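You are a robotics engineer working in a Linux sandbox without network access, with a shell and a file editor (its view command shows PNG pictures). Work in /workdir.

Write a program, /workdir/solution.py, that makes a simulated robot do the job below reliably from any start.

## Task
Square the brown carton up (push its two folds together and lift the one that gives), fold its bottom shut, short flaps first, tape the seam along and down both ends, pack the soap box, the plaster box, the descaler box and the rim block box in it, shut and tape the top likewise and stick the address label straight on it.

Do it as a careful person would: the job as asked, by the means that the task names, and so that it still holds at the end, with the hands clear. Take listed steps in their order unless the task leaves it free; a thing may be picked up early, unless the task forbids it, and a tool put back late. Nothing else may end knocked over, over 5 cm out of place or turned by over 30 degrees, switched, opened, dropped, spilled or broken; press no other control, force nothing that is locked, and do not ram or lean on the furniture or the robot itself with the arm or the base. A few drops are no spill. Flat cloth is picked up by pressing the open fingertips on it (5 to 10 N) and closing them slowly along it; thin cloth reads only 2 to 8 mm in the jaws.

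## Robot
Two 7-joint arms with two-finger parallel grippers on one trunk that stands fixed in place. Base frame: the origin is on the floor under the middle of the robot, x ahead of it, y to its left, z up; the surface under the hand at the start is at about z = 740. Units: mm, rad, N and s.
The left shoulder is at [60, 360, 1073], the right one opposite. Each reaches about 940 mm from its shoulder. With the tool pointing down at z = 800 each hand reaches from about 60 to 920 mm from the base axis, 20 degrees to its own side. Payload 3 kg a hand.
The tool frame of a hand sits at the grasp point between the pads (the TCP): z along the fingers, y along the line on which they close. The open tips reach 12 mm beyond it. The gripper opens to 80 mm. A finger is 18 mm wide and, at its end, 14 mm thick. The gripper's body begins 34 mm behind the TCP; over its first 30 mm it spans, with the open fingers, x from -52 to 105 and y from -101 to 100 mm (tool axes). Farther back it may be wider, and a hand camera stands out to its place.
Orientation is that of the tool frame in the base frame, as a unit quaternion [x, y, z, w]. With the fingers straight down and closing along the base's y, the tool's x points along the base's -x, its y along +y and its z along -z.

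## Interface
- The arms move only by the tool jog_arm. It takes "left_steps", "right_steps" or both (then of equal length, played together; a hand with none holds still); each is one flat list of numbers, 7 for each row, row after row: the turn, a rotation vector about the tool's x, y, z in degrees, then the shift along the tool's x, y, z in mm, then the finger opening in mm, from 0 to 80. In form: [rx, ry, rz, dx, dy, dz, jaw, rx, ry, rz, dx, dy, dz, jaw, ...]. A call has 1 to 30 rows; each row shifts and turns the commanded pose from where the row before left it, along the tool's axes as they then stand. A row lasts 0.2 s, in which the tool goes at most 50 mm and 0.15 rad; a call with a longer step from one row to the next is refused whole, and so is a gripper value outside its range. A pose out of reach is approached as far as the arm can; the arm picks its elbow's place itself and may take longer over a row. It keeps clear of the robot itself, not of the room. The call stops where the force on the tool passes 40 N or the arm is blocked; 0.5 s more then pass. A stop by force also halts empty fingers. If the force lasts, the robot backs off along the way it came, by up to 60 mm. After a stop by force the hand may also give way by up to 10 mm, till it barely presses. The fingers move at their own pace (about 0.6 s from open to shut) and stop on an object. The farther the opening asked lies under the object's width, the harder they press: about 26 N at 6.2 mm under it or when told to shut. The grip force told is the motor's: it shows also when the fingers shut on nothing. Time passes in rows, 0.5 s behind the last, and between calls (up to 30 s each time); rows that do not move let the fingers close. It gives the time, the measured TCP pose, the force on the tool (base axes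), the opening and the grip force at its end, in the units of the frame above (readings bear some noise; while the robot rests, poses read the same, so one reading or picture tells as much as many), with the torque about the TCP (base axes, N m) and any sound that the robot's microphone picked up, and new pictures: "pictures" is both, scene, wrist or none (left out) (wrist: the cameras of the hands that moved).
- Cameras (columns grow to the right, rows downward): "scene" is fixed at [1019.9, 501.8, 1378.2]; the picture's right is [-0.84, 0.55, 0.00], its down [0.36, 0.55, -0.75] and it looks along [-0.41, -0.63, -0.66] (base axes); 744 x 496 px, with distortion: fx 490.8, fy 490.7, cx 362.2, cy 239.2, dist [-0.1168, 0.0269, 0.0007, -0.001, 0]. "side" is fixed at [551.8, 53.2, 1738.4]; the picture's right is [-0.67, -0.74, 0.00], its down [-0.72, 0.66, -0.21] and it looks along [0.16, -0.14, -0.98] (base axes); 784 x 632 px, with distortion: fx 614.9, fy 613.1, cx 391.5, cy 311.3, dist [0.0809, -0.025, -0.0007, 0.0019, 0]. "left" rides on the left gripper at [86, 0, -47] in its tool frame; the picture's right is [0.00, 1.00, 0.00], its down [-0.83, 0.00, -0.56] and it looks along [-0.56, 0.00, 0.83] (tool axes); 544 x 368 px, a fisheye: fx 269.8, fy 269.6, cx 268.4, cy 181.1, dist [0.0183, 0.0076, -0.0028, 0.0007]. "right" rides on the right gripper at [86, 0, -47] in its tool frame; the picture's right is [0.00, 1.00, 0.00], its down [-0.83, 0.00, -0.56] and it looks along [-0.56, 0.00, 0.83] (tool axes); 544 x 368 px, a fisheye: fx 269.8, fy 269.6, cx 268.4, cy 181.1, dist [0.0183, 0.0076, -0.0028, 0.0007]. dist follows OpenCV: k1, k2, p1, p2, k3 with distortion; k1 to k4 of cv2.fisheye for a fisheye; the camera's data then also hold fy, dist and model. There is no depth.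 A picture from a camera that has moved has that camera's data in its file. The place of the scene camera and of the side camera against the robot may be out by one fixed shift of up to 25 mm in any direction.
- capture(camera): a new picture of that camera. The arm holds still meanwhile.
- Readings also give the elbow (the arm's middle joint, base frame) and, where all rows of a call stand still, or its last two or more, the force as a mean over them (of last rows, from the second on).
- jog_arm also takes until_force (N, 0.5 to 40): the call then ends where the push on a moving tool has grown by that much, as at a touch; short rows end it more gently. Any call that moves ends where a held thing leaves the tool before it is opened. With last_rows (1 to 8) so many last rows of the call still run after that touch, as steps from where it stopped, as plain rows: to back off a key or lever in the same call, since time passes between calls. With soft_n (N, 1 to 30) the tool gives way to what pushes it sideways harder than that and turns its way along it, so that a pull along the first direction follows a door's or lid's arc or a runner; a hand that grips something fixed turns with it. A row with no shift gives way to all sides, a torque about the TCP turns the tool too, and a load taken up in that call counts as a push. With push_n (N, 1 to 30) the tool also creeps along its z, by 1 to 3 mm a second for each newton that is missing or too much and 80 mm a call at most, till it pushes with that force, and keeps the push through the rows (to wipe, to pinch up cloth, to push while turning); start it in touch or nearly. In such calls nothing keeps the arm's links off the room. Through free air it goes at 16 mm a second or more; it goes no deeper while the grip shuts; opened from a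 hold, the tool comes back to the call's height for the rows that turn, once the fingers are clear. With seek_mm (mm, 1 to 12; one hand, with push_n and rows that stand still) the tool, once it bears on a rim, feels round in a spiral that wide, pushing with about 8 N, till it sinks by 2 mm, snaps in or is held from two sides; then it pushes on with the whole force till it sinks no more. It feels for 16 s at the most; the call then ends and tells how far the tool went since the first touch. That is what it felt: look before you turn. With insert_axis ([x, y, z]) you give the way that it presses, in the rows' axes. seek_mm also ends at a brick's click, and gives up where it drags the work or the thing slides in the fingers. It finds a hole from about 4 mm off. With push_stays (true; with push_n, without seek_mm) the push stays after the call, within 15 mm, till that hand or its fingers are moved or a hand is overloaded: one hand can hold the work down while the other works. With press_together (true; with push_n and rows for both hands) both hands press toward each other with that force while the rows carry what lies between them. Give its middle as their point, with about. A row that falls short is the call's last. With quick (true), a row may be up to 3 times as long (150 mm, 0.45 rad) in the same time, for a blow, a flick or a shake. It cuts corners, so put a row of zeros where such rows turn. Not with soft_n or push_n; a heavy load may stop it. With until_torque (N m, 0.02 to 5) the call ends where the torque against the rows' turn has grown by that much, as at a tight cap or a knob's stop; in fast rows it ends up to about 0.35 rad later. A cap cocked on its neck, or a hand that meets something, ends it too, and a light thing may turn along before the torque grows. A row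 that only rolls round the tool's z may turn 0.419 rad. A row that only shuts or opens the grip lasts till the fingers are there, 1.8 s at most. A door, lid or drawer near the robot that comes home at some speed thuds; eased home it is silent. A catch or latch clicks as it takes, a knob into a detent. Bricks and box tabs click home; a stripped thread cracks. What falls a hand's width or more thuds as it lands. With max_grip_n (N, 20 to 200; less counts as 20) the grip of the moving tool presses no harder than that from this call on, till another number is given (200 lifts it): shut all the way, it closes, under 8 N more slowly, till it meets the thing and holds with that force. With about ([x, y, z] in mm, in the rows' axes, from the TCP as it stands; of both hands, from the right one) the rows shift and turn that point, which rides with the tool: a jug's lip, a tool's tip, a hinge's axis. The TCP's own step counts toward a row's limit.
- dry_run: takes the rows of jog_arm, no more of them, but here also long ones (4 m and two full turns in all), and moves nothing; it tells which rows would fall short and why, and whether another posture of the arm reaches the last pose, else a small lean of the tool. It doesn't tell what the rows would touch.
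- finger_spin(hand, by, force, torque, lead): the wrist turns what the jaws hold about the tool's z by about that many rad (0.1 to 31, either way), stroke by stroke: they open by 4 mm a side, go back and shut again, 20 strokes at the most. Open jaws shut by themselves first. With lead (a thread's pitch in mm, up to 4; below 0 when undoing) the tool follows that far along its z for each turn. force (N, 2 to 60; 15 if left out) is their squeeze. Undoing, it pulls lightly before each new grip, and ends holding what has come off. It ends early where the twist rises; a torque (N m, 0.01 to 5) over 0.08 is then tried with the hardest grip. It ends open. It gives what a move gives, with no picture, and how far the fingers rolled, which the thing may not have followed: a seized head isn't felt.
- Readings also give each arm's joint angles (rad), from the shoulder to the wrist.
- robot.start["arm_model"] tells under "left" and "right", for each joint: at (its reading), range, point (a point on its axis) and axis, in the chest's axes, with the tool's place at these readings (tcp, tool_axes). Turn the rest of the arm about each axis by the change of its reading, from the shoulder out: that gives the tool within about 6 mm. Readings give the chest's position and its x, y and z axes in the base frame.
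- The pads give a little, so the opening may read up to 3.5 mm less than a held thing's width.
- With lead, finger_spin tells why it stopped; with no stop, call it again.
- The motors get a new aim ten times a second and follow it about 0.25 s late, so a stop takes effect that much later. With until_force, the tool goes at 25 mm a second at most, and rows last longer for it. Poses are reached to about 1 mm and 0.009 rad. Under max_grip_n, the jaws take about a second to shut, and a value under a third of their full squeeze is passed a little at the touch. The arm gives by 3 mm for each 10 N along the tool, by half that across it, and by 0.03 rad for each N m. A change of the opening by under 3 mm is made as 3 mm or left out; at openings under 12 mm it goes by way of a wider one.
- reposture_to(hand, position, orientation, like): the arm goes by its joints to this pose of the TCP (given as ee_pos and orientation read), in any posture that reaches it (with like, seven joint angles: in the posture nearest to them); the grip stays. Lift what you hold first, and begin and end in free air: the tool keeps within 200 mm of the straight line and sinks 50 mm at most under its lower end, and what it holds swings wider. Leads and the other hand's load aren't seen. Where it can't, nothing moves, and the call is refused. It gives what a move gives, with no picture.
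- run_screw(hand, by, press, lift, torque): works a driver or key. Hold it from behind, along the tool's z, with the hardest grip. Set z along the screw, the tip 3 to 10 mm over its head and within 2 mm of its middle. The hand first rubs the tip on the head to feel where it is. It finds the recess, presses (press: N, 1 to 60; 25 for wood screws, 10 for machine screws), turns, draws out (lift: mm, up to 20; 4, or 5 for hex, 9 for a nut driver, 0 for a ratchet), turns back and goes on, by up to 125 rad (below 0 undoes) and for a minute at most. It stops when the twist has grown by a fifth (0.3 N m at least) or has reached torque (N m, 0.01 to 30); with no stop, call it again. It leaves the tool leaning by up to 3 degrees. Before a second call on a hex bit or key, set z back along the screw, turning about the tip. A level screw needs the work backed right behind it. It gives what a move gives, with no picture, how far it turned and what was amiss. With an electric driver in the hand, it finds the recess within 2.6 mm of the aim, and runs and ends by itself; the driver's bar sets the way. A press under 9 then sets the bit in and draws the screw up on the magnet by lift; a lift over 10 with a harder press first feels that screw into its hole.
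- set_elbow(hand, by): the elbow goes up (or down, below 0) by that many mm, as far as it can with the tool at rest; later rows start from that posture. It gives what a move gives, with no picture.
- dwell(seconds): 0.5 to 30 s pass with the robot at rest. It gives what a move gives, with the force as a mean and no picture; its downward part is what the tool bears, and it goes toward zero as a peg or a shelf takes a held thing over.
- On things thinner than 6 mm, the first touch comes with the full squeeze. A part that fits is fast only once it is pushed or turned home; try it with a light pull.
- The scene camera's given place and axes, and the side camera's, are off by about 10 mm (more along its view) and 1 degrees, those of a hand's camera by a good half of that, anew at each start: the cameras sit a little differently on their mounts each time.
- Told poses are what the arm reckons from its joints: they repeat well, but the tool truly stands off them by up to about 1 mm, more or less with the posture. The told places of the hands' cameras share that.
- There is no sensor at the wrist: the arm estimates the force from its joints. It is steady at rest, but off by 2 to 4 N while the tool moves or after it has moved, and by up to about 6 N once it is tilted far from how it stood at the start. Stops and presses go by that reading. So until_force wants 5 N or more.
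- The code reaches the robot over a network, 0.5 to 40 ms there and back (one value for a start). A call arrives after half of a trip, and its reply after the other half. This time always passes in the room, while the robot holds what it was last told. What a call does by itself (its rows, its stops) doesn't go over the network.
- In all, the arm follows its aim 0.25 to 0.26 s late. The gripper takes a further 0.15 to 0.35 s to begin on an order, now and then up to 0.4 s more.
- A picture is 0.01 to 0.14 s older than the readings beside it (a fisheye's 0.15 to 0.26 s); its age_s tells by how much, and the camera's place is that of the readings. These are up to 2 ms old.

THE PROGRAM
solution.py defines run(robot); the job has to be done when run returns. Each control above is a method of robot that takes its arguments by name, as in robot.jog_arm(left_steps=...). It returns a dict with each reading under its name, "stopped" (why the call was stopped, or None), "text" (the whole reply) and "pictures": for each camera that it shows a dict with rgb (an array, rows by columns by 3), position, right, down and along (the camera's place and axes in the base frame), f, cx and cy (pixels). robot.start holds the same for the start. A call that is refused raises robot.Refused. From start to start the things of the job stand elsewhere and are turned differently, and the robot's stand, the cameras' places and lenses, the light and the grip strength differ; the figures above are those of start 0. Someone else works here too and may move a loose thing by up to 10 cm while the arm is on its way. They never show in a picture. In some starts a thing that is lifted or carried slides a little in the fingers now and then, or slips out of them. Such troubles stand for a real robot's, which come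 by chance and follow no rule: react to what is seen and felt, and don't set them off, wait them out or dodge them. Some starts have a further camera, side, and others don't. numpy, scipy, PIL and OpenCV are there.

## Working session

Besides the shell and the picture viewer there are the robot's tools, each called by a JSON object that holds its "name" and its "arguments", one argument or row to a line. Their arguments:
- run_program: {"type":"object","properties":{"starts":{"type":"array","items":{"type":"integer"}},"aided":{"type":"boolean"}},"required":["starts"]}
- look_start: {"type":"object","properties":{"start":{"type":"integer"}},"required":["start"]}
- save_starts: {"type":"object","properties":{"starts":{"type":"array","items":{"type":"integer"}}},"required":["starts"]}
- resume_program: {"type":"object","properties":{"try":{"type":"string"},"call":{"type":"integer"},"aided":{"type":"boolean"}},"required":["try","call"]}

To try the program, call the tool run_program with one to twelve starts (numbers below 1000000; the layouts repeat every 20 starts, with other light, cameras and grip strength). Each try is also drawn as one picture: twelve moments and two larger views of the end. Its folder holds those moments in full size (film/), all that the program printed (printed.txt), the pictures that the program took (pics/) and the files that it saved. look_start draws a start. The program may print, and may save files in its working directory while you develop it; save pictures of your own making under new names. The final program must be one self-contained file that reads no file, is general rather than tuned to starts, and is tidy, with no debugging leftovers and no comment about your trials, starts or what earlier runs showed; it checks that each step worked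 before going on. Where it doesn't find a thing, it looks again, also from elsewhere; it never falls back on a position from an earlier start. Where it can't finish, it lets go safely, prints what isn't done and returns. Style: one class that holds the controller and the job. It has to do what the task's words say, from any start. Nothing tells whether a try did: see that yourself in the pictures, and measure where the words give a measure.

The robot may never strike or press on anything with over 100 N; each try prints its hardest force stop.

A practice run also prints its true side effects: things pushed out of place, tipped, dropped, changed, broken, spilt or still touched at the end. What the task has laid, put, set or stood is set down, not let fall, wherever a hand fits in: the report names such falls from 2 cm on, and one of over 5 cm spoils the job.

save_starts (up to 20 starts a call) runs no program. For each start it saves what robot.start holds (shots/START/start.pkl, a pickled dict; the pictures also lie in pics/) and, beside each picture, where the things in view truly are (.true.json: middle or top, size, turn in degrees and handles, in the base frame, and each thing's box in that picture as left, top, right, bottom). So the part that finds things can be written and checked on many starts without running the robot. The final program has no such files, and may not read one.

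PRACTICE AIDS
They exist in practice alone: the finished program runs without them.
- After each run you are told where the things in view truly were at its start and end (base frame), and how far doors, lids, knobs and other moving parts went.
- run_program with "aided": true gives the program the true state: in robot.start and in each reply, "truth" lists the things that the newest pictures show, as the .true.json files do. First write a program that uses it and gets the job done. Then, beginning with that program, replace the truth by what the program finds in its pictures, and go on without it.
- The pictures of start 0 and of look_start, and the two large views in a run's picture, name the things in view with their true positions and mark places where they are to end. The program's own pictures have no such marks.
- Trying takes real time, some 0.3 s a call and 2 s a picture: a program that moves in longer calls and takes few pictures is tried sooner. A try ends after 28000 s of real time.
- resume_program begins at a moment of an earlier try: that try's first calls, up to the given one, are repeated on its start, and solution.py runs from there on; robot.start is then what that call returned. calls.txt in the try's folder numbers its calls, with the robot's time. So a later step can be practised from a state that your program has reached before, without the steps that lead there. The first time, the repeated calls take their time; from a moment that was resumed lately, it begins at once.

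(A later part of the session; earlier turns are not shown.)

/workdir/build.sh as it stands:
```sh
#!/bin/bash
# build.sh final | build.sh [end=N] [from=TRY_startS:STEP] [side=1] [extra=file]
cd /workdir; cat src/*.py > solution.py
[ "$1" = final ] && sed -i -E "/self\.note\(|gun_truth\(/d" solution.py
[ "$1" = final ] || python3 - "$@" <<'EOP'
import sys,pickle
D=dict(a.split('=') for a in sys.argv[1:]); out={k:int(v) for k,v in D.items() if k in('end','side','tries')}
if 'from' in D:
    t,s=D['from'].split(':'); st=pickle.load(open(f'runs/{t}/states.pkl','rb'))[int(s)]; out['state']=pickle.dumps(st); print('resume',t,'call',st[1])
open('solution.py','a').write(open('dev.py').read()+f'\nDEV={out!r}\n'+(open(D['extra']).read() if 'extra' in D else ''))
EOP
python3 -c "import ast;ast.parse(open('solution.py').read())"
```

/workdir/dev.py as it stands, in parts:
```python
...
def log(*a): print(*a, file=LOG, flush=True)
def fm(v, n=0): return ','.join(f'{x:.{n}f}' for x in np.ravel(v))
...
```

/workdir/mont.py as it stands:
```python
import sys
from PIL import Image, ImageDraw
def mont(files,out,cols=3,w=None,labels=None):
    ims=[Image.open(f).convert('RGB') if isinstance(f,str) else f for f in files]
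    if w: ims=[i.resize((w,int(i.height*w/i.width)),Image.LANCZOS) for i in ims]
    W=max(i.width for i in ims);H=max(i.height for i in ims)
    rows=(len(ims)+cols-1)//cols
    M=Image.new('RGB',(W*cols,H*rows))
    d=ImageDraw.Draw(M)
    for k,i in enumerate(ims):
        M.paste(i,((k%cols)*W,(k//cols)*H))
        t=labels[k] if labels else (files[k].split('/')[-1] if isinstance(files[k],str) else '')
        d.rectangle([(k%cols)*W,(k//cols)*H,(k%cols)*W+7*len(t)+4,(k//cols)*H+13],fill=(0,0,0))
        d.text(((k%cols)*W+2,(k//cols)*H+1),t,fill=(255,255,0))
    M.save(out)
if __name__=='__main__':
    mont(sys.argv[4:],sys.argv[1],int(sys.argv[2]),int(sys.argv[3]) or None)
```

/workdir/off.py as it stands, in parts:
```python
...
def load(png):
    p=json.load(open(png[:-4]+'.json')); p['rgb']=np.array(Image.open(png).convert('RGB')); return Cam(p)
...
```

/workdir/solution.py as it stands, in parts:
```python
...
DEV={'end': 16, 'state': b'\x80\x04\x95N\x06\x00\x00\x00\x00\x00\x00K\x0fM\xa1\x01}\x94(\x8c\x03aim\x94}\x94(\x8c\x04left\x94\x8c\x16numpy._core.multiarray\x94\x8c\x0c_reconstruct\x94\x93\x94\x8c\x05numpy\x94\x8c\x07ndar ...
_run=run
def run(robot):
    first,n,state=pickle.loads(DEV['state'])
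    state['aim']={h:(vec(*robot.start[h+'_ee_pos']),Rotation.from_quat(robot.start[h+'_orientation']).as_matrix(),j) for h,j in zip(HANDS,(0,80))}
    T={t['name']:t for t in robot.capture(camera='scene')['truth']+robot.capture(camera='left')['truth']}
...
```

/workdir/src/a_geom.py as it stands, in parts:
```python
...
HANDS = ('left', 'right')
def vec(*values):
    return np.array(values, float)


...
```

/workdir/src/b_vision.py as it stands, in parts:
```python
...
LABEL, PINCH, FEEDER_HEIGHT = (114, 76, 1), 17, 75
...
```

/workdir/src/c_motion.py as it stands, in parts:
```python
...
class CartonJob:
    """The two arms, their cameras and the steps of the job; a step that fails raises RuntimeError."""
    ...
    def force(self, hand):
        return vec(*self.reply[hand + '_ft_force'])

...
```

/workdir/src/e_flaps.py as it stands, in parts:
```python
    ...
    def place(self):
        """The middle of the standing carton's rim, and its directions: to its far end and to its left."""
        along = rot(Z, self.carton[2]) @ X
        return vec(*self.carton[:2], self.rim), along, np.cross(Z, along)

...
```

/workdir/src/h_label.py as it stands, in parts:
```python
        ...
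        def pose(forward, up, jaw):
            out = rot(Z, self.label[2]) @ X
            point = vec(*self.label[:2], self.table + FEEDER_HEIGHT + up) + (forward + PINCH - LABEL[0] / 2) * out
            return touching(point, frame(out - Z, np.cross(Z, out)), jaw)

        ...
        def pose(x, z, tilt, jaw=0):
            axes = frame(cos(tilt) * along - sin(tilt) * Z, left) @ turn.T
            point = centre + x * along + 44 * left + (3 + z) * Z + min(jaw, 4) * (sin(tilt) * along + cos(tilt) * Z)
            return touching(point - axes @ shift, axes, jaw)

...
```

{"name": "resume_program", "arguments": {
  "try": "095_start209",
  "call": 415,
  "aided": true
}}

```text
start 209: the program ran to its end; ended at 913 s after 11 calls; force stops 0; side effects: supplies label is still touched; picture: runs/103_start209/film.png
truly, at the start (base frame, mm): brown carton middle [760.0, -165.0, 742.0], turned -90.0 degrees; soap box middle [770.0, 40.0, 755.0], turned -87.0 degrees; brown carton inside top [715.0, -165.0, 828.0], turned -90.0 degrees; plaster box middle [770.0, 165.0, 753.0], turned -94.0 degrees; descaler box middle [675.0, 40.0, 757.0], turned -92.0 degrees; rim block box middle [675.0, 165.0, 756.0], turned -85.0 degrees; address label middle [895.0, 70.0, 815.0], turned -90.0 degrees; brown carton back bottom flap middle [666.0, -335.0, 752.0], turned to 0.0 degrees (shut 90.0, open 0.0); brown carton right bottom flap middle [670.0, -370.0, 745.0], turned to -0.0 degrees (shut 90.0, open 0.0); brown carton front bottom flap middle [666.0, -165.0, 742.0], turned to 0.0 degrees (shut 90.0, open 0.0); brown carton left bottom flap middle [670.0, -130.0, 749.0], turned to 0.0 degrees (shut 90.0, open 0.0); brown carton back wall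 middle [760.0, -335.0, 752.0], turned to 178.0 degrees (shut 90.0, open 0.0); brown carton right wall middle [760.0, -370.0, 745.0], turned to 2.0 degrees (shut 90.0, open 0.0); brown carton left wall middle [760.0, -130.0, 749.0], turned to 2.0 degrees (shut 90.0, open 0.0); brown carton back top flap middle [854.0, -335.0, 752.0], turned to 0.0 degrees (shut 90.0, open 0.0); brown carton right top flap middle [850.0, -370.0, 745.0], turned to -0.0 degrees (shut 90.0, open 0.0)
truly, at the end (base frame, mm): brown carton middle [708.0, -101.0, 792.0], turned -20.0 degrees; soap box middle [670.0, -207.0, 818.0], turned -110.0 degrees; brown carton inside top [678.0, -183.0, 748.0], turned -20.0 degrees; plaster box middle [670.0, -208.0, 790.0], turned -110.0 degrees; descaler box middle [668.0, -208.0, 760.0], turned -110.0 degrees; rim block box middle [752.0, -239.0, 763.0], turned -112.0 degrees; address label middle [609.0, 50.0, 1000.0], turned -9.0 degrees; brown carton back top flap middle [665.0, -224.0, 843.0], turned to 90.2 degrees (shut 90.0, open 0.0); brown carton back wall middle [651.0, -265.0, 792.0], turned to 90.6 degrees (shut 90.0, open 0.0); brown carton left top flap middle [605.0, -156.0, 839.0], turned to 90.0 degrees (shut 90.0, open 0.0); brown carton front top flap middle [693.0, -141.0, 843.0], turned to 90.3 degrees (shut 90.0, open 0.0); brown carton right top flap middle [753.0, -210.0, 839.0], turned to 90.0 degrees (shut 90.0, open 0.0); brown carton left wall middle [564.0, -142.0, 792.0], turned to 89.4 degrees (shut 90.0, open 0.0); brown carton back bottom flap middle [665.0, -224.0, 742.0], turned to 90.0 degrees (shut 90.0, open 0.0); brown carton right wall middle [794.0, -224.0, 792.0], turned to 89.4 degrees (shut 90.0,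 open 0.0); brown carton left bottom flap middle [605.0, -156.0, 745.0], turned to 89.7 degrees (shut 90.0, open 0.0)
truly, parts that move: brown carton back bottom flap turns from 90 (shut) to 0 (open) degrees: 0 at the start, -1.1 to 90.3 on the way, 90 at the end; brown carton right bottom flap turns from 90 (shut) to 0 (open) degrees: -0 at the start, -0 to 142.1 on the way, 89.7 at the end; brown carton front bottom flap turns from 90 (shut) to 0 (open) degrees: 0 at the start, -0.4 to 90.3 on the way, 90 at the end; brown carton left bottom flap turns from 90 (shut) to 0 (open) degrees: 0 at the start, 0 to 123.6 on the way, 89.7 at the end; brown carton back wall turns from 90 (shut) to 0 (open) degrees: 178 at the start, 53.7 to 178 on the way, 90.6 at the end; brown carton right wall turns from 90 (shut) to 0 (open) degrees: 2 at the start, 2 to 126.3 on the way, 89.4 at the end; brown carton left wall turns from 90 (shut) to 0 (open) degrees: 2 at the start, 2 to 126.3 on the way, 89.4 at the end; brown carton back top flap turns from 90 (shut) to 0 (open) degrees: 0 at the start, -2.1 to 90.3 on the way, 90.2 at the end
Trouble: the label is not between the fingers
```

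```bash
cd /workdir && cut -c1-260 runs/103_start209/log.txt | sed -E 's/ TR .*//' | head -12; ls runs/103_start209 runs/103_start209/pics; python3 mont.py v/m.png 2 800 runs/103_start209/fit001_0.png $(ls runs/103_start209/pics/*right.png | tail -1)
```

```text
[ 678.77645036 -182.18544428  -19.95576179   91.02578476   88.30979738
   90.           88.76266718   90.        ] {'name': 'brown carton', 'centre': [708.0, -101.0, 792.0], 'size': [240.0, 101.0, 4.0], 'yaw': -20.0, 'tilt': 90, 'foot_top_z': [742.0, 843.0]} {'name': 'address label', 'centre': [820.0, 70.0, 947.0], 'size': [76.0,
[ 679.50972206 -179.27639531  -20.           91.02578476   88.30979738
   90.           88.76266718   90.        ]
== 15 stick the label on
[418] 899s measure_label:1500 |l 630,-10,1032 F-0,-1,0 w0 q-0.0,0.6,0.8,1.6,-0.4,1.2,-2.3 |r 630,-215,992 F-4,-2,1 w80 q-0.2,0.2,0.3,2.1,0.9,1.0,-2.1
[419] 900s measure_label:1501 |l 630,-10,1032 F-0,-1,-0 w0 q-0.0,0.6,0.8,1.6,-0.4,1.2,-2.3
[420] 901s measure_label:1503 |r 630,-215,992 F-5,-2,0 w80 q-0.2,0.2,0.3,2.1,0.9,1.0,-2.1
  FIT1 measure_label:1503 white -1.1,5.3,0.3,-1.3 q0.14 from 0,4,0,0 address label=630,-11,975/-180.0 
[421] 905s rest:647 |r 600,-420,1060 F-1,-0,-0 w80 q-0.2,-0.0,0.1,2.1,-0.0,1.0,-0.1
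  NOTE TROUBLE the label is not between the fingers
[422] 906s withdraw:1559 |l 630,-10,1052 F-2,0,1 w0 q-0.0,0.6,0.8,1.5,-0.4,1.2,-2.3
runs/103_start209:
calls.txt
film
film.png
fit001.pkl
fit001_0.png
log.txt
pics
printed.txt
solution.py

runs/103_start209/pics:
470_left.json
470_left.png
471_scene.json
471_scene.png
472_left.json
472_left.png
475_right.json
475_right.png
481_scene.json
481_scene.png
```

View /workdir/v/m.png

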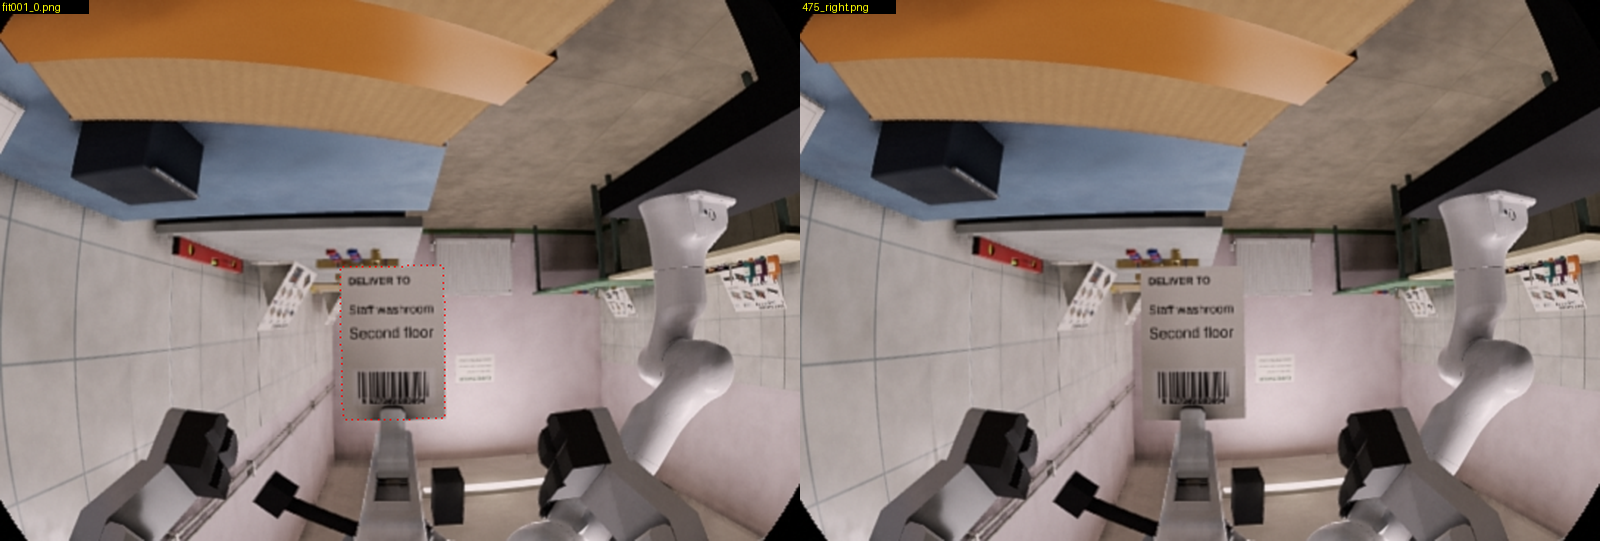

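```bash
cd /workdir && cat > x2.py <<'E'
_run=run
def after(job): pass
def run(robot):
    first,n,state=pickle.loads(DEV['state'])
    state['aim']={h:(vec(*robot.start[h+'_ee_pos']),Rotation.from_quat(robot.start[h+'_orientation']).as_matrix(),j) for h,j in zip(HANDS,(0,80))}
    DEV['state']=pickle.dumps((first,n,state))
    CartonJob.measure_label=lambda s:(np.zeros(3),np.eye(3))
    play=CartonJob.play
    def slow(s,paths,options):
        n=len(next(iter(paths.values())))
        for a in range(0,n-1,8):
            ok=play(s,{h:p[a:a+9] for h,p in paths.items()},options)
            T={t['name']:t for t in robot.capture(camera='left')['truth']}
            t=T.get('address label')
            if t:
                centre,along,left=s.place(); p,R,w=s.pose('left'); tip=p+12*R[:,2]
                log('   LABEL',fm((vec(*t['centre'])-centre)@np.c_[along,left,Z]),'yaw',round(t['yaw']+90-s.carton[2],1),'tilt',t['tilt'],'tip',fm((tip-centre)@np.c_[along,left,Z]),'w',round(w),'F',fm(s.force('left')))
        return ok
    CartonJob.play=slow
    _run(robot)
E
./build.sh from=096_start209:15 extra=x2.py end=16
```

```text
resume 096_start209 call 417
```

{"name": "resume_program", "arguments": {
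  "try": "095_start209",
  "call": 415,
  "aided": true
}}

```text
start 209: the program ran to its end; ended at 938 s after 55 calls; force stops 0; side effects: none; picture: runs/104_start209/film.png
truly, at the start (base frame, mm): brown carton middle [760.0, -165.0, 742.0], turned -90.0 degrees; soap box middle [770.0, 40.0, 755.0], turned -87.0 degrees; brown carton inside top [715.0, -165.0, 828.0], turned -90.0 degrees; plaster box middle [770.0, 165.0, 753.0], turned -94.0 degrees; descaler box middle [675.0, 40.0, 757.0], turned -92.0 degrees; rim block box middle [675.0, 165.0, 756.0], turned -85.0 degrees; address label middle [895.0, 70.0, 815.0], turned -90.0 degrees; brown carton back bottom flap middle [666.0, -335.0, 752.0], turned to 0.0 degrees (shut 90.0, open 0.0); brown carton right bottom flap middle [670.0, -370.0, 745.0], turned to -0.0 degrees (shut 90.0, open 0.0); brown carton front bottom flap middle [666.0, -165.0, 742.0], turned to 0.0 degrees (shut 90.0, open 0.0); brown carton left bottom flap middle [670.0, -130.0, 749.0], turned to 0.0 degrees (shut 90.0, open 0.0); brown carton back wall middle [760.0, -335.0, 752.0], turned to 178.0 degrees (shut 90.0, open 0.0); brown carton right wall middle [760.0, -370.0, 745.0], turned to 2.0 degrees (shut 90.0, open 0.0); brown carton left wall middle [760.0, -130.0, 749.0], turned to 2.0 degrees (shut 90.0, open 0.0); brown carton back top flap middle [854.0, -335.0, 752.0], turned to 0.0 degrees (shut 90.0, open 0.0); brown carton right top flap middle [850.0, -370.0, 745.0], turned to -0.0 degrees (shut 90.0, open 0.0)
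truly, at the end (base frame, mm): brown carton middle [707.0, -102.0, 792.0], turned -20.0 degrees; address label middle [697.0, -143.0, 845.0], turned -110.0 degrees; brown carton back top flap middle [665.0, -225.0, 843.0], turned to 90.2 degrees (shut 90.0, open 0.0); brown carton back wall middle [650.0, -266.0, 792.0], turned to 90.6 degrees (shut 90.0, open 0.0); brown carton left top flap middle [605.0, -157.0, 839.0], turned to 90.0 degrees (shut 90.0, open 0.0); brown carton front top flap middle [693.0, -142.0, 843.0], turned to 90.2 degrees (shut 90.0, open 0.0); brown carton right top flap middle [753.0, -211.0, 839.0], turned to 90.0 degrees (shut 90.0, open 0.0); brown carton left wall middle [564.0, -142.0, 792.0], turned to 89.4 degrees (shut 90.0, open 0.0); brown carton back bottom flap middle [665.0, -225.0, 742.0], turned to 90.0 degrees (shut 90.0, open 0.0); brown carton right wall middle [793.0, -225.0, 792.0], turned to 89.4 degrees (shut 90.0, open 0.0); red tape gun middle [794.0, -590.0, 769.0], turned 9.0 degrees; label feeder middle [922.0, 70.0, 777.0], turned -90.0 degrees
truly, parts that move: brown carton back bottom flap turns from 90 (shut) to 0 (open) degrees: 0 at the start, 0 to 90 on the way, 90 at the end; brown carton right bottom flap turns from 90 (shut) to 0 (open) degrees: -0 at the start, -0 to -0 on the way, -0 at the end; brown carton front bottom flap turns from 90 (shut) to 0 (open) degrees: 0 at the start, 0 to 90 on the way, 90 at the end; brown carton left bottom flap turns from 90 (shut) to 0 (open) degrees: 0 at the start, 0 to 0 on the way, 0 at the end; brown carton back wall turns from 90 (shut) to 0 (open) degrees: 178 at the start, 90.6 to 178 on the way, 90.6 at the end; brown carton right wall turns from 90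 (shut) to 0 (open) degrees: 2 at the start, 2 to 89.4 on the way, 89.4 at the end; brown carton left wall turns from 90 (shut) to 0 (open) degrees: 2 at the start, 2 to 89.4 on the way, 89.4 at the end; brown carton back top flap turns from 90 (shut) to 0 (open) degrees: 0 at the start, 0 to 90.2 on the way, 90.2 at the end
```

```bash
cd /workdir && grep -E "LABEL|FIT|dab" runs/104_start209/log.txt | sed -E 's/ TR .*//' | cut -c1-150; python3 - <<'E'
from k1 import *
import json
from PIL import Image
for t,n in (('095_start209','476'),('095_start209','488')):
    print(json.load(open(f'/workdir/runs/{t}/pics/{n}_left.json'))['position'])
E
grep -h "address label" runs/09[16]*/log.txt | grep lay_label | cut -c1-110
```

```text
   LABEL 31,164,110 yaw 10.0 tilt 56 tip 6,161,148 w 0 F -1,0,1
   LABEL 16,43,116 yaw -0.0 tilt 55 tip -9,45,154 w 0 F -0,1,1
   LABEL 26,43,76 yaw -0.0 tilt 56 tip 0,44,113 w 0 F -2,1,1
   LABEL 25,43,47 yaw -0.0 tilt 53 tip -2,44,83 w 0 F 0,0,3
   LABEL 20,43,34 yaw -0.0 tilt 33 tip -18,44,57 w 0 F -4,1,2
   LABEL 11,43,21 yaw -0.0 tilt 8 tip -30,44,30 w 0 F -1,1,-0
   LABEL 9,43,19 yaw -0.0 tilt 0 tip -32,44,26 w 0 F 4,-0,6
   LABEL 9,43,17 yaw -0.0 tilt 0 tip -30,44,24 w 14 F -3,0,2
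   LABEL 3,43,3 yaw -0.0 tilt 0 tip -57,44,27 w 14 F -0,-0,0
   LABEL 3,43,3 yaw -0.0 tilt 0 tip -77,44,43 w 14 F -0,-0,0
   LABEL 3,43,3 yaw -0.0 tilt 0 tip -87,44,56 w 14 F -1,-0,1
   LABEL 3,43,3 yaw -0.0 tilt 0 tip -27,44,100 w 0 F -1,0,-2
   LABEL 3,43,3 yaw -0.0 tilt 0 tip -27,44,99 w 0 F -1,0,1
  FIT1 lay_label:1528 white 696.9,-143.3,-19.9 q0.95 from 713,-148,-20 address label=696,-143,845/-110.0 
   LABEL 3,43,3 yaw -0.0 tilt 0 tip 54,44,25 w 0 F -3,1,0
   LABEL 3,43,3 yaw -0.0 tilt 0 tip 54,45,9 w 0 F -5,1,5
  NOTE dab -4.7,1.3,4.8
   LABEL 3,43,3 yaw -0.0 tilt 0 tip 55,45,35 w 0 F -2,-0,-1
   LABEL 3,43,3 yaw -0.0 tilt 0 tip 16,45,25 w 0 F 0,0,0
   LABEL 4,43,3 yaw -0.0 tilt 0 tip 17,45,9 w 0 F -3,3,6
  NOTE dab -2.9,2.7,5.6
   LABEL 4,43,3 yaw -0.0 tilt 0 tip 16,45,35 w 0 F -1,-2,-0
   LABEL 4,43,3 yaw -0.0 tilt 0 tip -22,44,25 w 0 F -1,-0,1
   LABEL 4,43,3 yaw -0.0 tilt 0 tip -22,45,9 w 0 F -1,2,6
  NOTE dab -1.0,1.7,6.2
   LABEL 4,43,3 yaw -0.0 tilt 0 tip -22,45,35 w 0 F -1,-2,1
   LABEL 4,43,3 yaw -0.0 tilt 0 tip 16,45,99 w 0 F -2,-0,2
   LABEL 4,43,3 yaw -0.0 tilt 0 tip 16,44,100 w 80 F -1,1,-0
   LABEL 4,43,3 yaw -0.0 tilt 0 tip 16,44,100 w 80 F -1,1,-0
  FIT2 lay_label:1540 white 696.2,-143.2,-19.9 q0.87 from 697,-143,-20 address label=697,-143,845/-110.0 
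   LABEL 4,43,3 yaw -0.0 tilt 0 tip -82,145,158 w 80 F -1,-0,0
   LABEL 4,43,3 yaw -0.0 tilt 0 tip -167,228,208 w 80 F 2,-2,0
[672.8, -40.7, 995.7]
[722.7, -58.3, 996.4]
  FIT119 lay_label:1505 white 689.9,-138.8,-21.1 q0.95 from 710,-147,-21 address label=691,-139,846/-111.0 
  FIT120 lay_label:1517 white 689.8,-138.9,-21.1 q0.95 from 690,-139,-21 address label=691,-139,846/-111.0 
  FIT110 lay_label:1505 white 696.8,-140.5,-19.5 q0.95 from 716,-147,-20 address label=696,-139,845/-109.0 
  FIT111 lay_label:1517 white 697.1,-140.6,-19.5 q0.95 from 697,-140,-19 address label=697,-139,845/-109.0 
  FIT126 lay_label:1505 white 688.6,-137.2,-20.0 q0.95 from 709,-146,-20 address label=689,-137,845/-110.0 
  FIT127 lay_label:1517 white 688.5,-137.2,-20.1 q0.95 from 689,-137,-20 address label=689,-137,845/-110.0 
  FIT114 lay_label:1505 white 713.4,-140.3,-17.1 q0.95 from 733,-146,-17 address label=713,-140,845/-107.0 
  FIT115 lay_label:1517 white 713.5,-140.3,-17.2 q0.95 from 713,-140,-17 address label=713,-140,845/-107.0 
  FIT130 lay_label:1505 white 687.5,-139.8,-20.1 q0.96 from 708,-147,-20 address label=687,-139,845/-110.0 
  FIT131 lay_label:1517 white 687.3,-139.9,-20.1 q0.95 from 687,-140,-20 address label=687,-140,845/-110.0 
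  FIT112 lay_label:1503 white 685.2,-138.9,-20.1 q0.95 from 706,-145,-20 address label=685,-139,845/-110.0 
  FIT113 lay_label:1515 white 685.1,-139.0,-20.2 q0.95 from 685,-139,-20 address label=685,-139,845/-110.0 
  FIT172 lay_label:1503 white 686.7,-136.4,-18.4 q0.95 from 709,-145,-19 address label=687,-135,845/-108.0 
  FIT173 lay_label:1515 white 686.8,-136.8,-18.5 q0.95 from 687,-136,-18 address label=687,-136,845/-108.0 
  FIT126 lay_label:1503 white 689.7,-142.8,-19.8 q0.95 from 711,-150,-20 address label=691,-144,845/-110.0 
  FIT127 lay_label:1515 white 689.3,-143.3,-19.8 q0.94 from 690,-143,-20 address label=691,-144,845/-110.0 
  FIT114 lay_label:1503 white 689.0,-136.4,-18.8 q0.95 from 711,-145,-19 address label=690,-136,845/-109.0 
  FIT115 lay_label:1515 white 689.2,-136.4,-18.8 q0.95 from 689,-136,-19 address label=691,-136,845/-109.0 
  FIT112 lay_label:1503 white 690.2,-141.0,-19.4 q0.95 from 713,-148,-20 address label=690,-141,845/-109.0 
  FIT113 lay_label:1515 white 689.9,-141.1,-19.4 q0.93 from 690,-141,-19 address label=690,-141,845/-109.0 
```

```bash
cd /workdir; ls; wc -l src/*.py; cat build.sh; cat src/h_label.py; cat src/z_run.py
```

```text
al.py
build.sh
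cal.pkl
cam.py
crop.py
dev.py
e1.py
e10.py
e11.py
e12.py
e13.py
e14.py
e15.py
e16.py
e17.py
e18.py
e19.py
e2.py
e20.py
e3.py
e4.py
e5.py
e6.py
e7.py
e8.py
e9.py
ed.py
f2.py
final_095.py
fl.py
gunlib.py
k1.py
kin.py
l2.sh
l3.sh
last.sh
lg.sh
lib.py
mk.sh
mont.py
off.py
offv.py
p1.py
p2.py
p3.py
p4.py
pics
pk.py
plan.py
runs
seq.py
shots
sm.sh
solution.py
sq.py
src
src.bak
st.sh
start0
t.py
t1.py
t2.py
t3.py
t4.py
tp.py
tp.sh
v
x1.py
x2.py
x3.py
x4.py
x5.py
  133 src/a_geom.py
  338 src/b_vision.py
  212 src/c_motion.py
  152 src/d_square.py
  147 src/e_flaps.py
  285 src/f_tape.py
  202 src/g_pack.py
   74 src/h_label.py
   66 src/z_run.py
 1609 total
#!/bin/bash
# build.sh final | build.sh [end=N] [from=TRY_startS:STEP] [side=1] [extra=file]
cd /workdir; cat src/*.py > solution.py
[ "$1" = final ] && sed -i -E "/self\.note\(|gun_truth\(/d" solution.py
[ "$1" = final ] || python3 - "$@" <<'EOP'
import sys,pickle
D=dict(a.split('=') for a in sys.argv[1:]); out={k:int(v) for k,v in D.items() if k in('end','side','tries')}
if 'from' in D:
    t,s=D['from'].split(':'); st=pickle.load(open(f'runs/{t}/states.pkl','rb'))[int(s)]; out['state']=pickle.dumps(st); print('resume',t,'call',st[1])
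open('solution.py','a').write(open('dev.py').read()+f'\nDEV={out!r}\n'+(open(D['extra']).read() if 'extra' in D else ''))
EOP
python3 -c "import ast;ast.parse(open('solution.py').read())"

    # ------------------------------------------------------------ the label

    def peel_label(self):
        """Pinch the label's free end from the front and peel it off its feeder."""
        def pose(forward, up, jaw):
            out = rot(Z, self.label[2]) @ X
            point = vec(*self.label[:2], self.table + FEEDER_HEIGHT + up) + (forward + PINCH - LABEL[0] / 2) * out
            return touching(point, frame(out - Z, np.cross(Z, out)), jaw)

        self.look_round('label')
        self.move([pose(-60, 160, 40), pose(-45, 30, 40)])
        self.trim('left')
        close, share = fit(level_model(LABEL, self.table + FEEDER_HEIGHT), self.label, (8, 8, 3), self.look('left'),
                           'white')
        if share < 0.5 or norm(close - self.label) > 6:
            raise RuntimeError('the label is no longer there')
        self.move([pose(-40, 0, 40), pose(0, 0, 40)], step=10, max_grip_n=200)
        self.move([pose(0, 0, 0)] * 2 + [pose(2, 6, 0), pose(3, 10, 0)] + [pose(3, 10, 0)] * 3)
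        self.move([pose(4, 20, 0), pose(12, 45, 0), pose(28, 78, 0), pose(22, 115, 0)], step=5)
        self.move(pose(-60, 170, 0), step=15)
        if judge(level_model(LABEL, self.table + FEEDER_HEIGHT), close, self.look('left'), 'white')[1] > 0.4:
            raise RuntimeError('the label stays on its feeder')

    def measure_label(self):
        """Let the label hang before the right hand's camera: how it has shifted and turned in the fingers."""
        def model(p):
            turned = axes @ rot(X, p[3]) @ rot(Y, p[2])
            return [(SHEET, position + axes @ vec(p[0], 0, TIP + p[1]) + (LABEL[0] / 2 - PINCH) * turned[:, 2], turned)]

        self.move((vec(630, -10, self.rim + 190), frame(-Z, X)), looking(630, -215, self.rim + 150, 90, 48), step=15)
        self.wait('left', 5)
        position, axes, _ = self.pose('left')
        found, share = fit(model, (0, 4, 0, 0), (12, 16, 14, 8), self.look('right'), 'white')
        self.rest('right')
        if share < 0.35:
            raise RuntimeError('the label is not between the fingers')
        return vec(found[0], 0, found[1]), rot(Y, found[2])

    def lay_label(self):
        """Let the label's hanging end down on the left flap, lay the rest after it and press it on."""
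        def pose(x, z, tilt, jaw=0):
            axes = frame(cos(tilt) * along - sin(tilt) * Z, left) @ turn.T
            point = centre + x * along + 44 * left + (3 + z) * Z + min(jaw, 4) * (sin(tilt) * along + cos(tilt) * Z)
            return touching(point - axes @ shift, axes, jaw)

        def finger(x, up):
            return pressing(centre + x * along + 44 * left + (3 + up) * Z, rot(left, -25) @ frame(-Z, left))

        centre, along, left = self.place()
        shift, turn = self.measure_label()
        self.move([pose(-10, 150, 45), pose(0, 110, 45)], step=15)
        self.trim('left')
        self.move([pose(*point) for point in ((0, 95, 45), (-2, 80, 45), (-8, 70, 45), (-18, 55, 48), (-28, 35, 52),
                                              (-33, 19, 60))], step=4)
        self.move([pose(-33, 19, 60, 14)] * 4)
        self.move([pose(x, z, 60, 14) for x, z in ((-50, 20), (-70, 22), (-90, 50))], step=4)
        self.move([finger(-40, 90)])
        found, share = fit(level_model(LABEL, self.rim + 3), (*(centre + 20 * along + 44 * left)[:2], self.carton[2]),
                           (25, 25, 8), self.look('left'), 'white')
        if share < 0.4:
            raise RuntimeError('the label does not lie on the carton')
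        middle = (vec(*found[:2], 0) - centre) @ along
        for x in (38, 0, -38):
            self.move(finger(middle + x, 15), step=15)
            self.move([finger(middle + x, -4)] * 4, step=4)
            self.note('dab', self.force('left'))
            self.move(finger(middle + x, 25), step=10)
        self.move([finger(middle, 90)])
        self.move((None, None, 80))
        found, share = fit(level_model(LABEL, self.rim + 3), found, (10, 10, 5), self.look('left'), 'white')
        self.rest('left')
        if share < 0.7 or abs(found[2] - self.carton[2]) > 5:
            raise RuntimeError('the label is not flat and straight')

    # ------------------------------------------------------------ the job

    def withdraw(self):
        """Back both hands off what they touch, put back what they hold, and bring them to rest."""
        ups = {}
        for hand in HANDS:
            position, axes, _ = self.pose(hand)
            self.aim[hand] = position, axes, self.aim[hand][2]
            if hand == 'left' or not self.holds(hand):
                stretched = self.reply[hand + '_joint angles'][3] < 0.9
                inward = 40 * stretched * unit((SHOULDER[hand] - position) * (1, 1, 0))
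                back = position - 20 * axes[:, 2] + inward
                ups[hand] = (vec(*(back + inward)[:2], max(back[2], self.table + 300, (self.rim or 0) + 120)),)
                with suppress(RuntimeError):
                    self.move(**{hand: [(back,), ups[hand]]}, step=15)
        self.move(**ups, step=15)
        if self.holds('left'):
            self.move([moved(self.taken_from[:2], height * Z) for height in (220, 20)], step=25)
            self.move(self.taken_from[:2], step=4, until_force=10)
            self.wait('left', 4, self.taken_from[2])
            self.move(moved(self.taken_from, 220 * Z))
        if self.holds('right'):
            self.return_gun()
        self.rest(*HANDS)

    def attempt(self, step, tries):
        """Try a step until it works, and tell whether it did."""
        for tried in range(tries):
            try:
                if tried:
                    self.withdraw()
                if tried and self.carton is not None:
                    self.review()
                step()
                return True
            except (RuntimeError, self.robot.Refused) as trouble:
                print('Trouble:', trouble)
                self.note('TROUBLE', str(trouble))
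        with suppress(RuntimeError, self.robot.Refused):
            self.withdraw()
        return False

    def steps(self):
        """What is to be done, how, and how often that may be tried."""
        def closing(end):
            return [('fold the short %s flaps' % end, self.fold_short_flaps, 3),
                    ('fold the long %s flaps' % end, self.fold_long_flaps, 3), ('tape the ' + end, self.tape, 6)]

        return [('look over the table', self.survey, 2), ('square the carton up', self.square_up, 4),
                *closing('bottom'), ('turn the carton over', self.turn_over, 2),
                *[('pack the ' + name, partial(self.pack_on_pile if i else self.pack_at_end, name), 6)
                  for i, name in enumerate(BOXES)],
                ('slide the carton out', self.slide_out, 3), *closing('top'),
                ('peel the label', self.peel_label, 3), ('stick the label on', self.lay_label, 1),
                ('put the tape gun back', self.tidy_gun, 3)]

    def run(self):
        steps = self.steps()
        while steps and self.attempt(*steps[0][1:]):
            steps.pop(0)
        print('Not done: ' + ', '.join(name for name, *_ in steps) if steps else 'The job is done.')


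def run(robot):
    CartonJob(robot).run()
```

```bash
cd /workdir; cat x2.py
```

```text
_run=run
def after(job): pass
def run(robot):
    first,n,state=pickle.loads(DEV['state'])
    state['aim']={h:(vec(*robot.start[h+'_ee_pos']),Rotation.from_quat(robot.start[h+'_orientation']).as_matrix(),j) for h,j in zip(HANDS,(0,80))}
    DEV['state']=pickle.dumps((first,n,state))
    CartonJob.measure_label=lambda s:(np.zeros(3),np.eye(3))
    play=CartonJob.play
    def slow(s,paths,options):
        n=len(next(iter(paths.values())))
        for a in range(0,n-1,8):
            ok=play(s,{h:p[a:a+9] for h,p in paths.items()},options)
            T={t['name']:t for t in robot.capture(camera='left')['truth']}
            t=T.get('address label')
            if t:
                centre,along,left=s.place(); p,R,w=s.pose('left'); tip=p+12*R[:,2]
                log('   LABEL',fm((vec(*t['centre'])-centre)@np.c_[along,left,Z]),'yaw',round(t['yaw']+90-s.carton[2],1),'tilt',t['tilt'],'tip',fm((tip-centre)@np.c_[along,left,Z]),'w',round(w),'F',fm(s.force('left')))
        return ok
    CartonJob.play=slow
    _run(robot)
```

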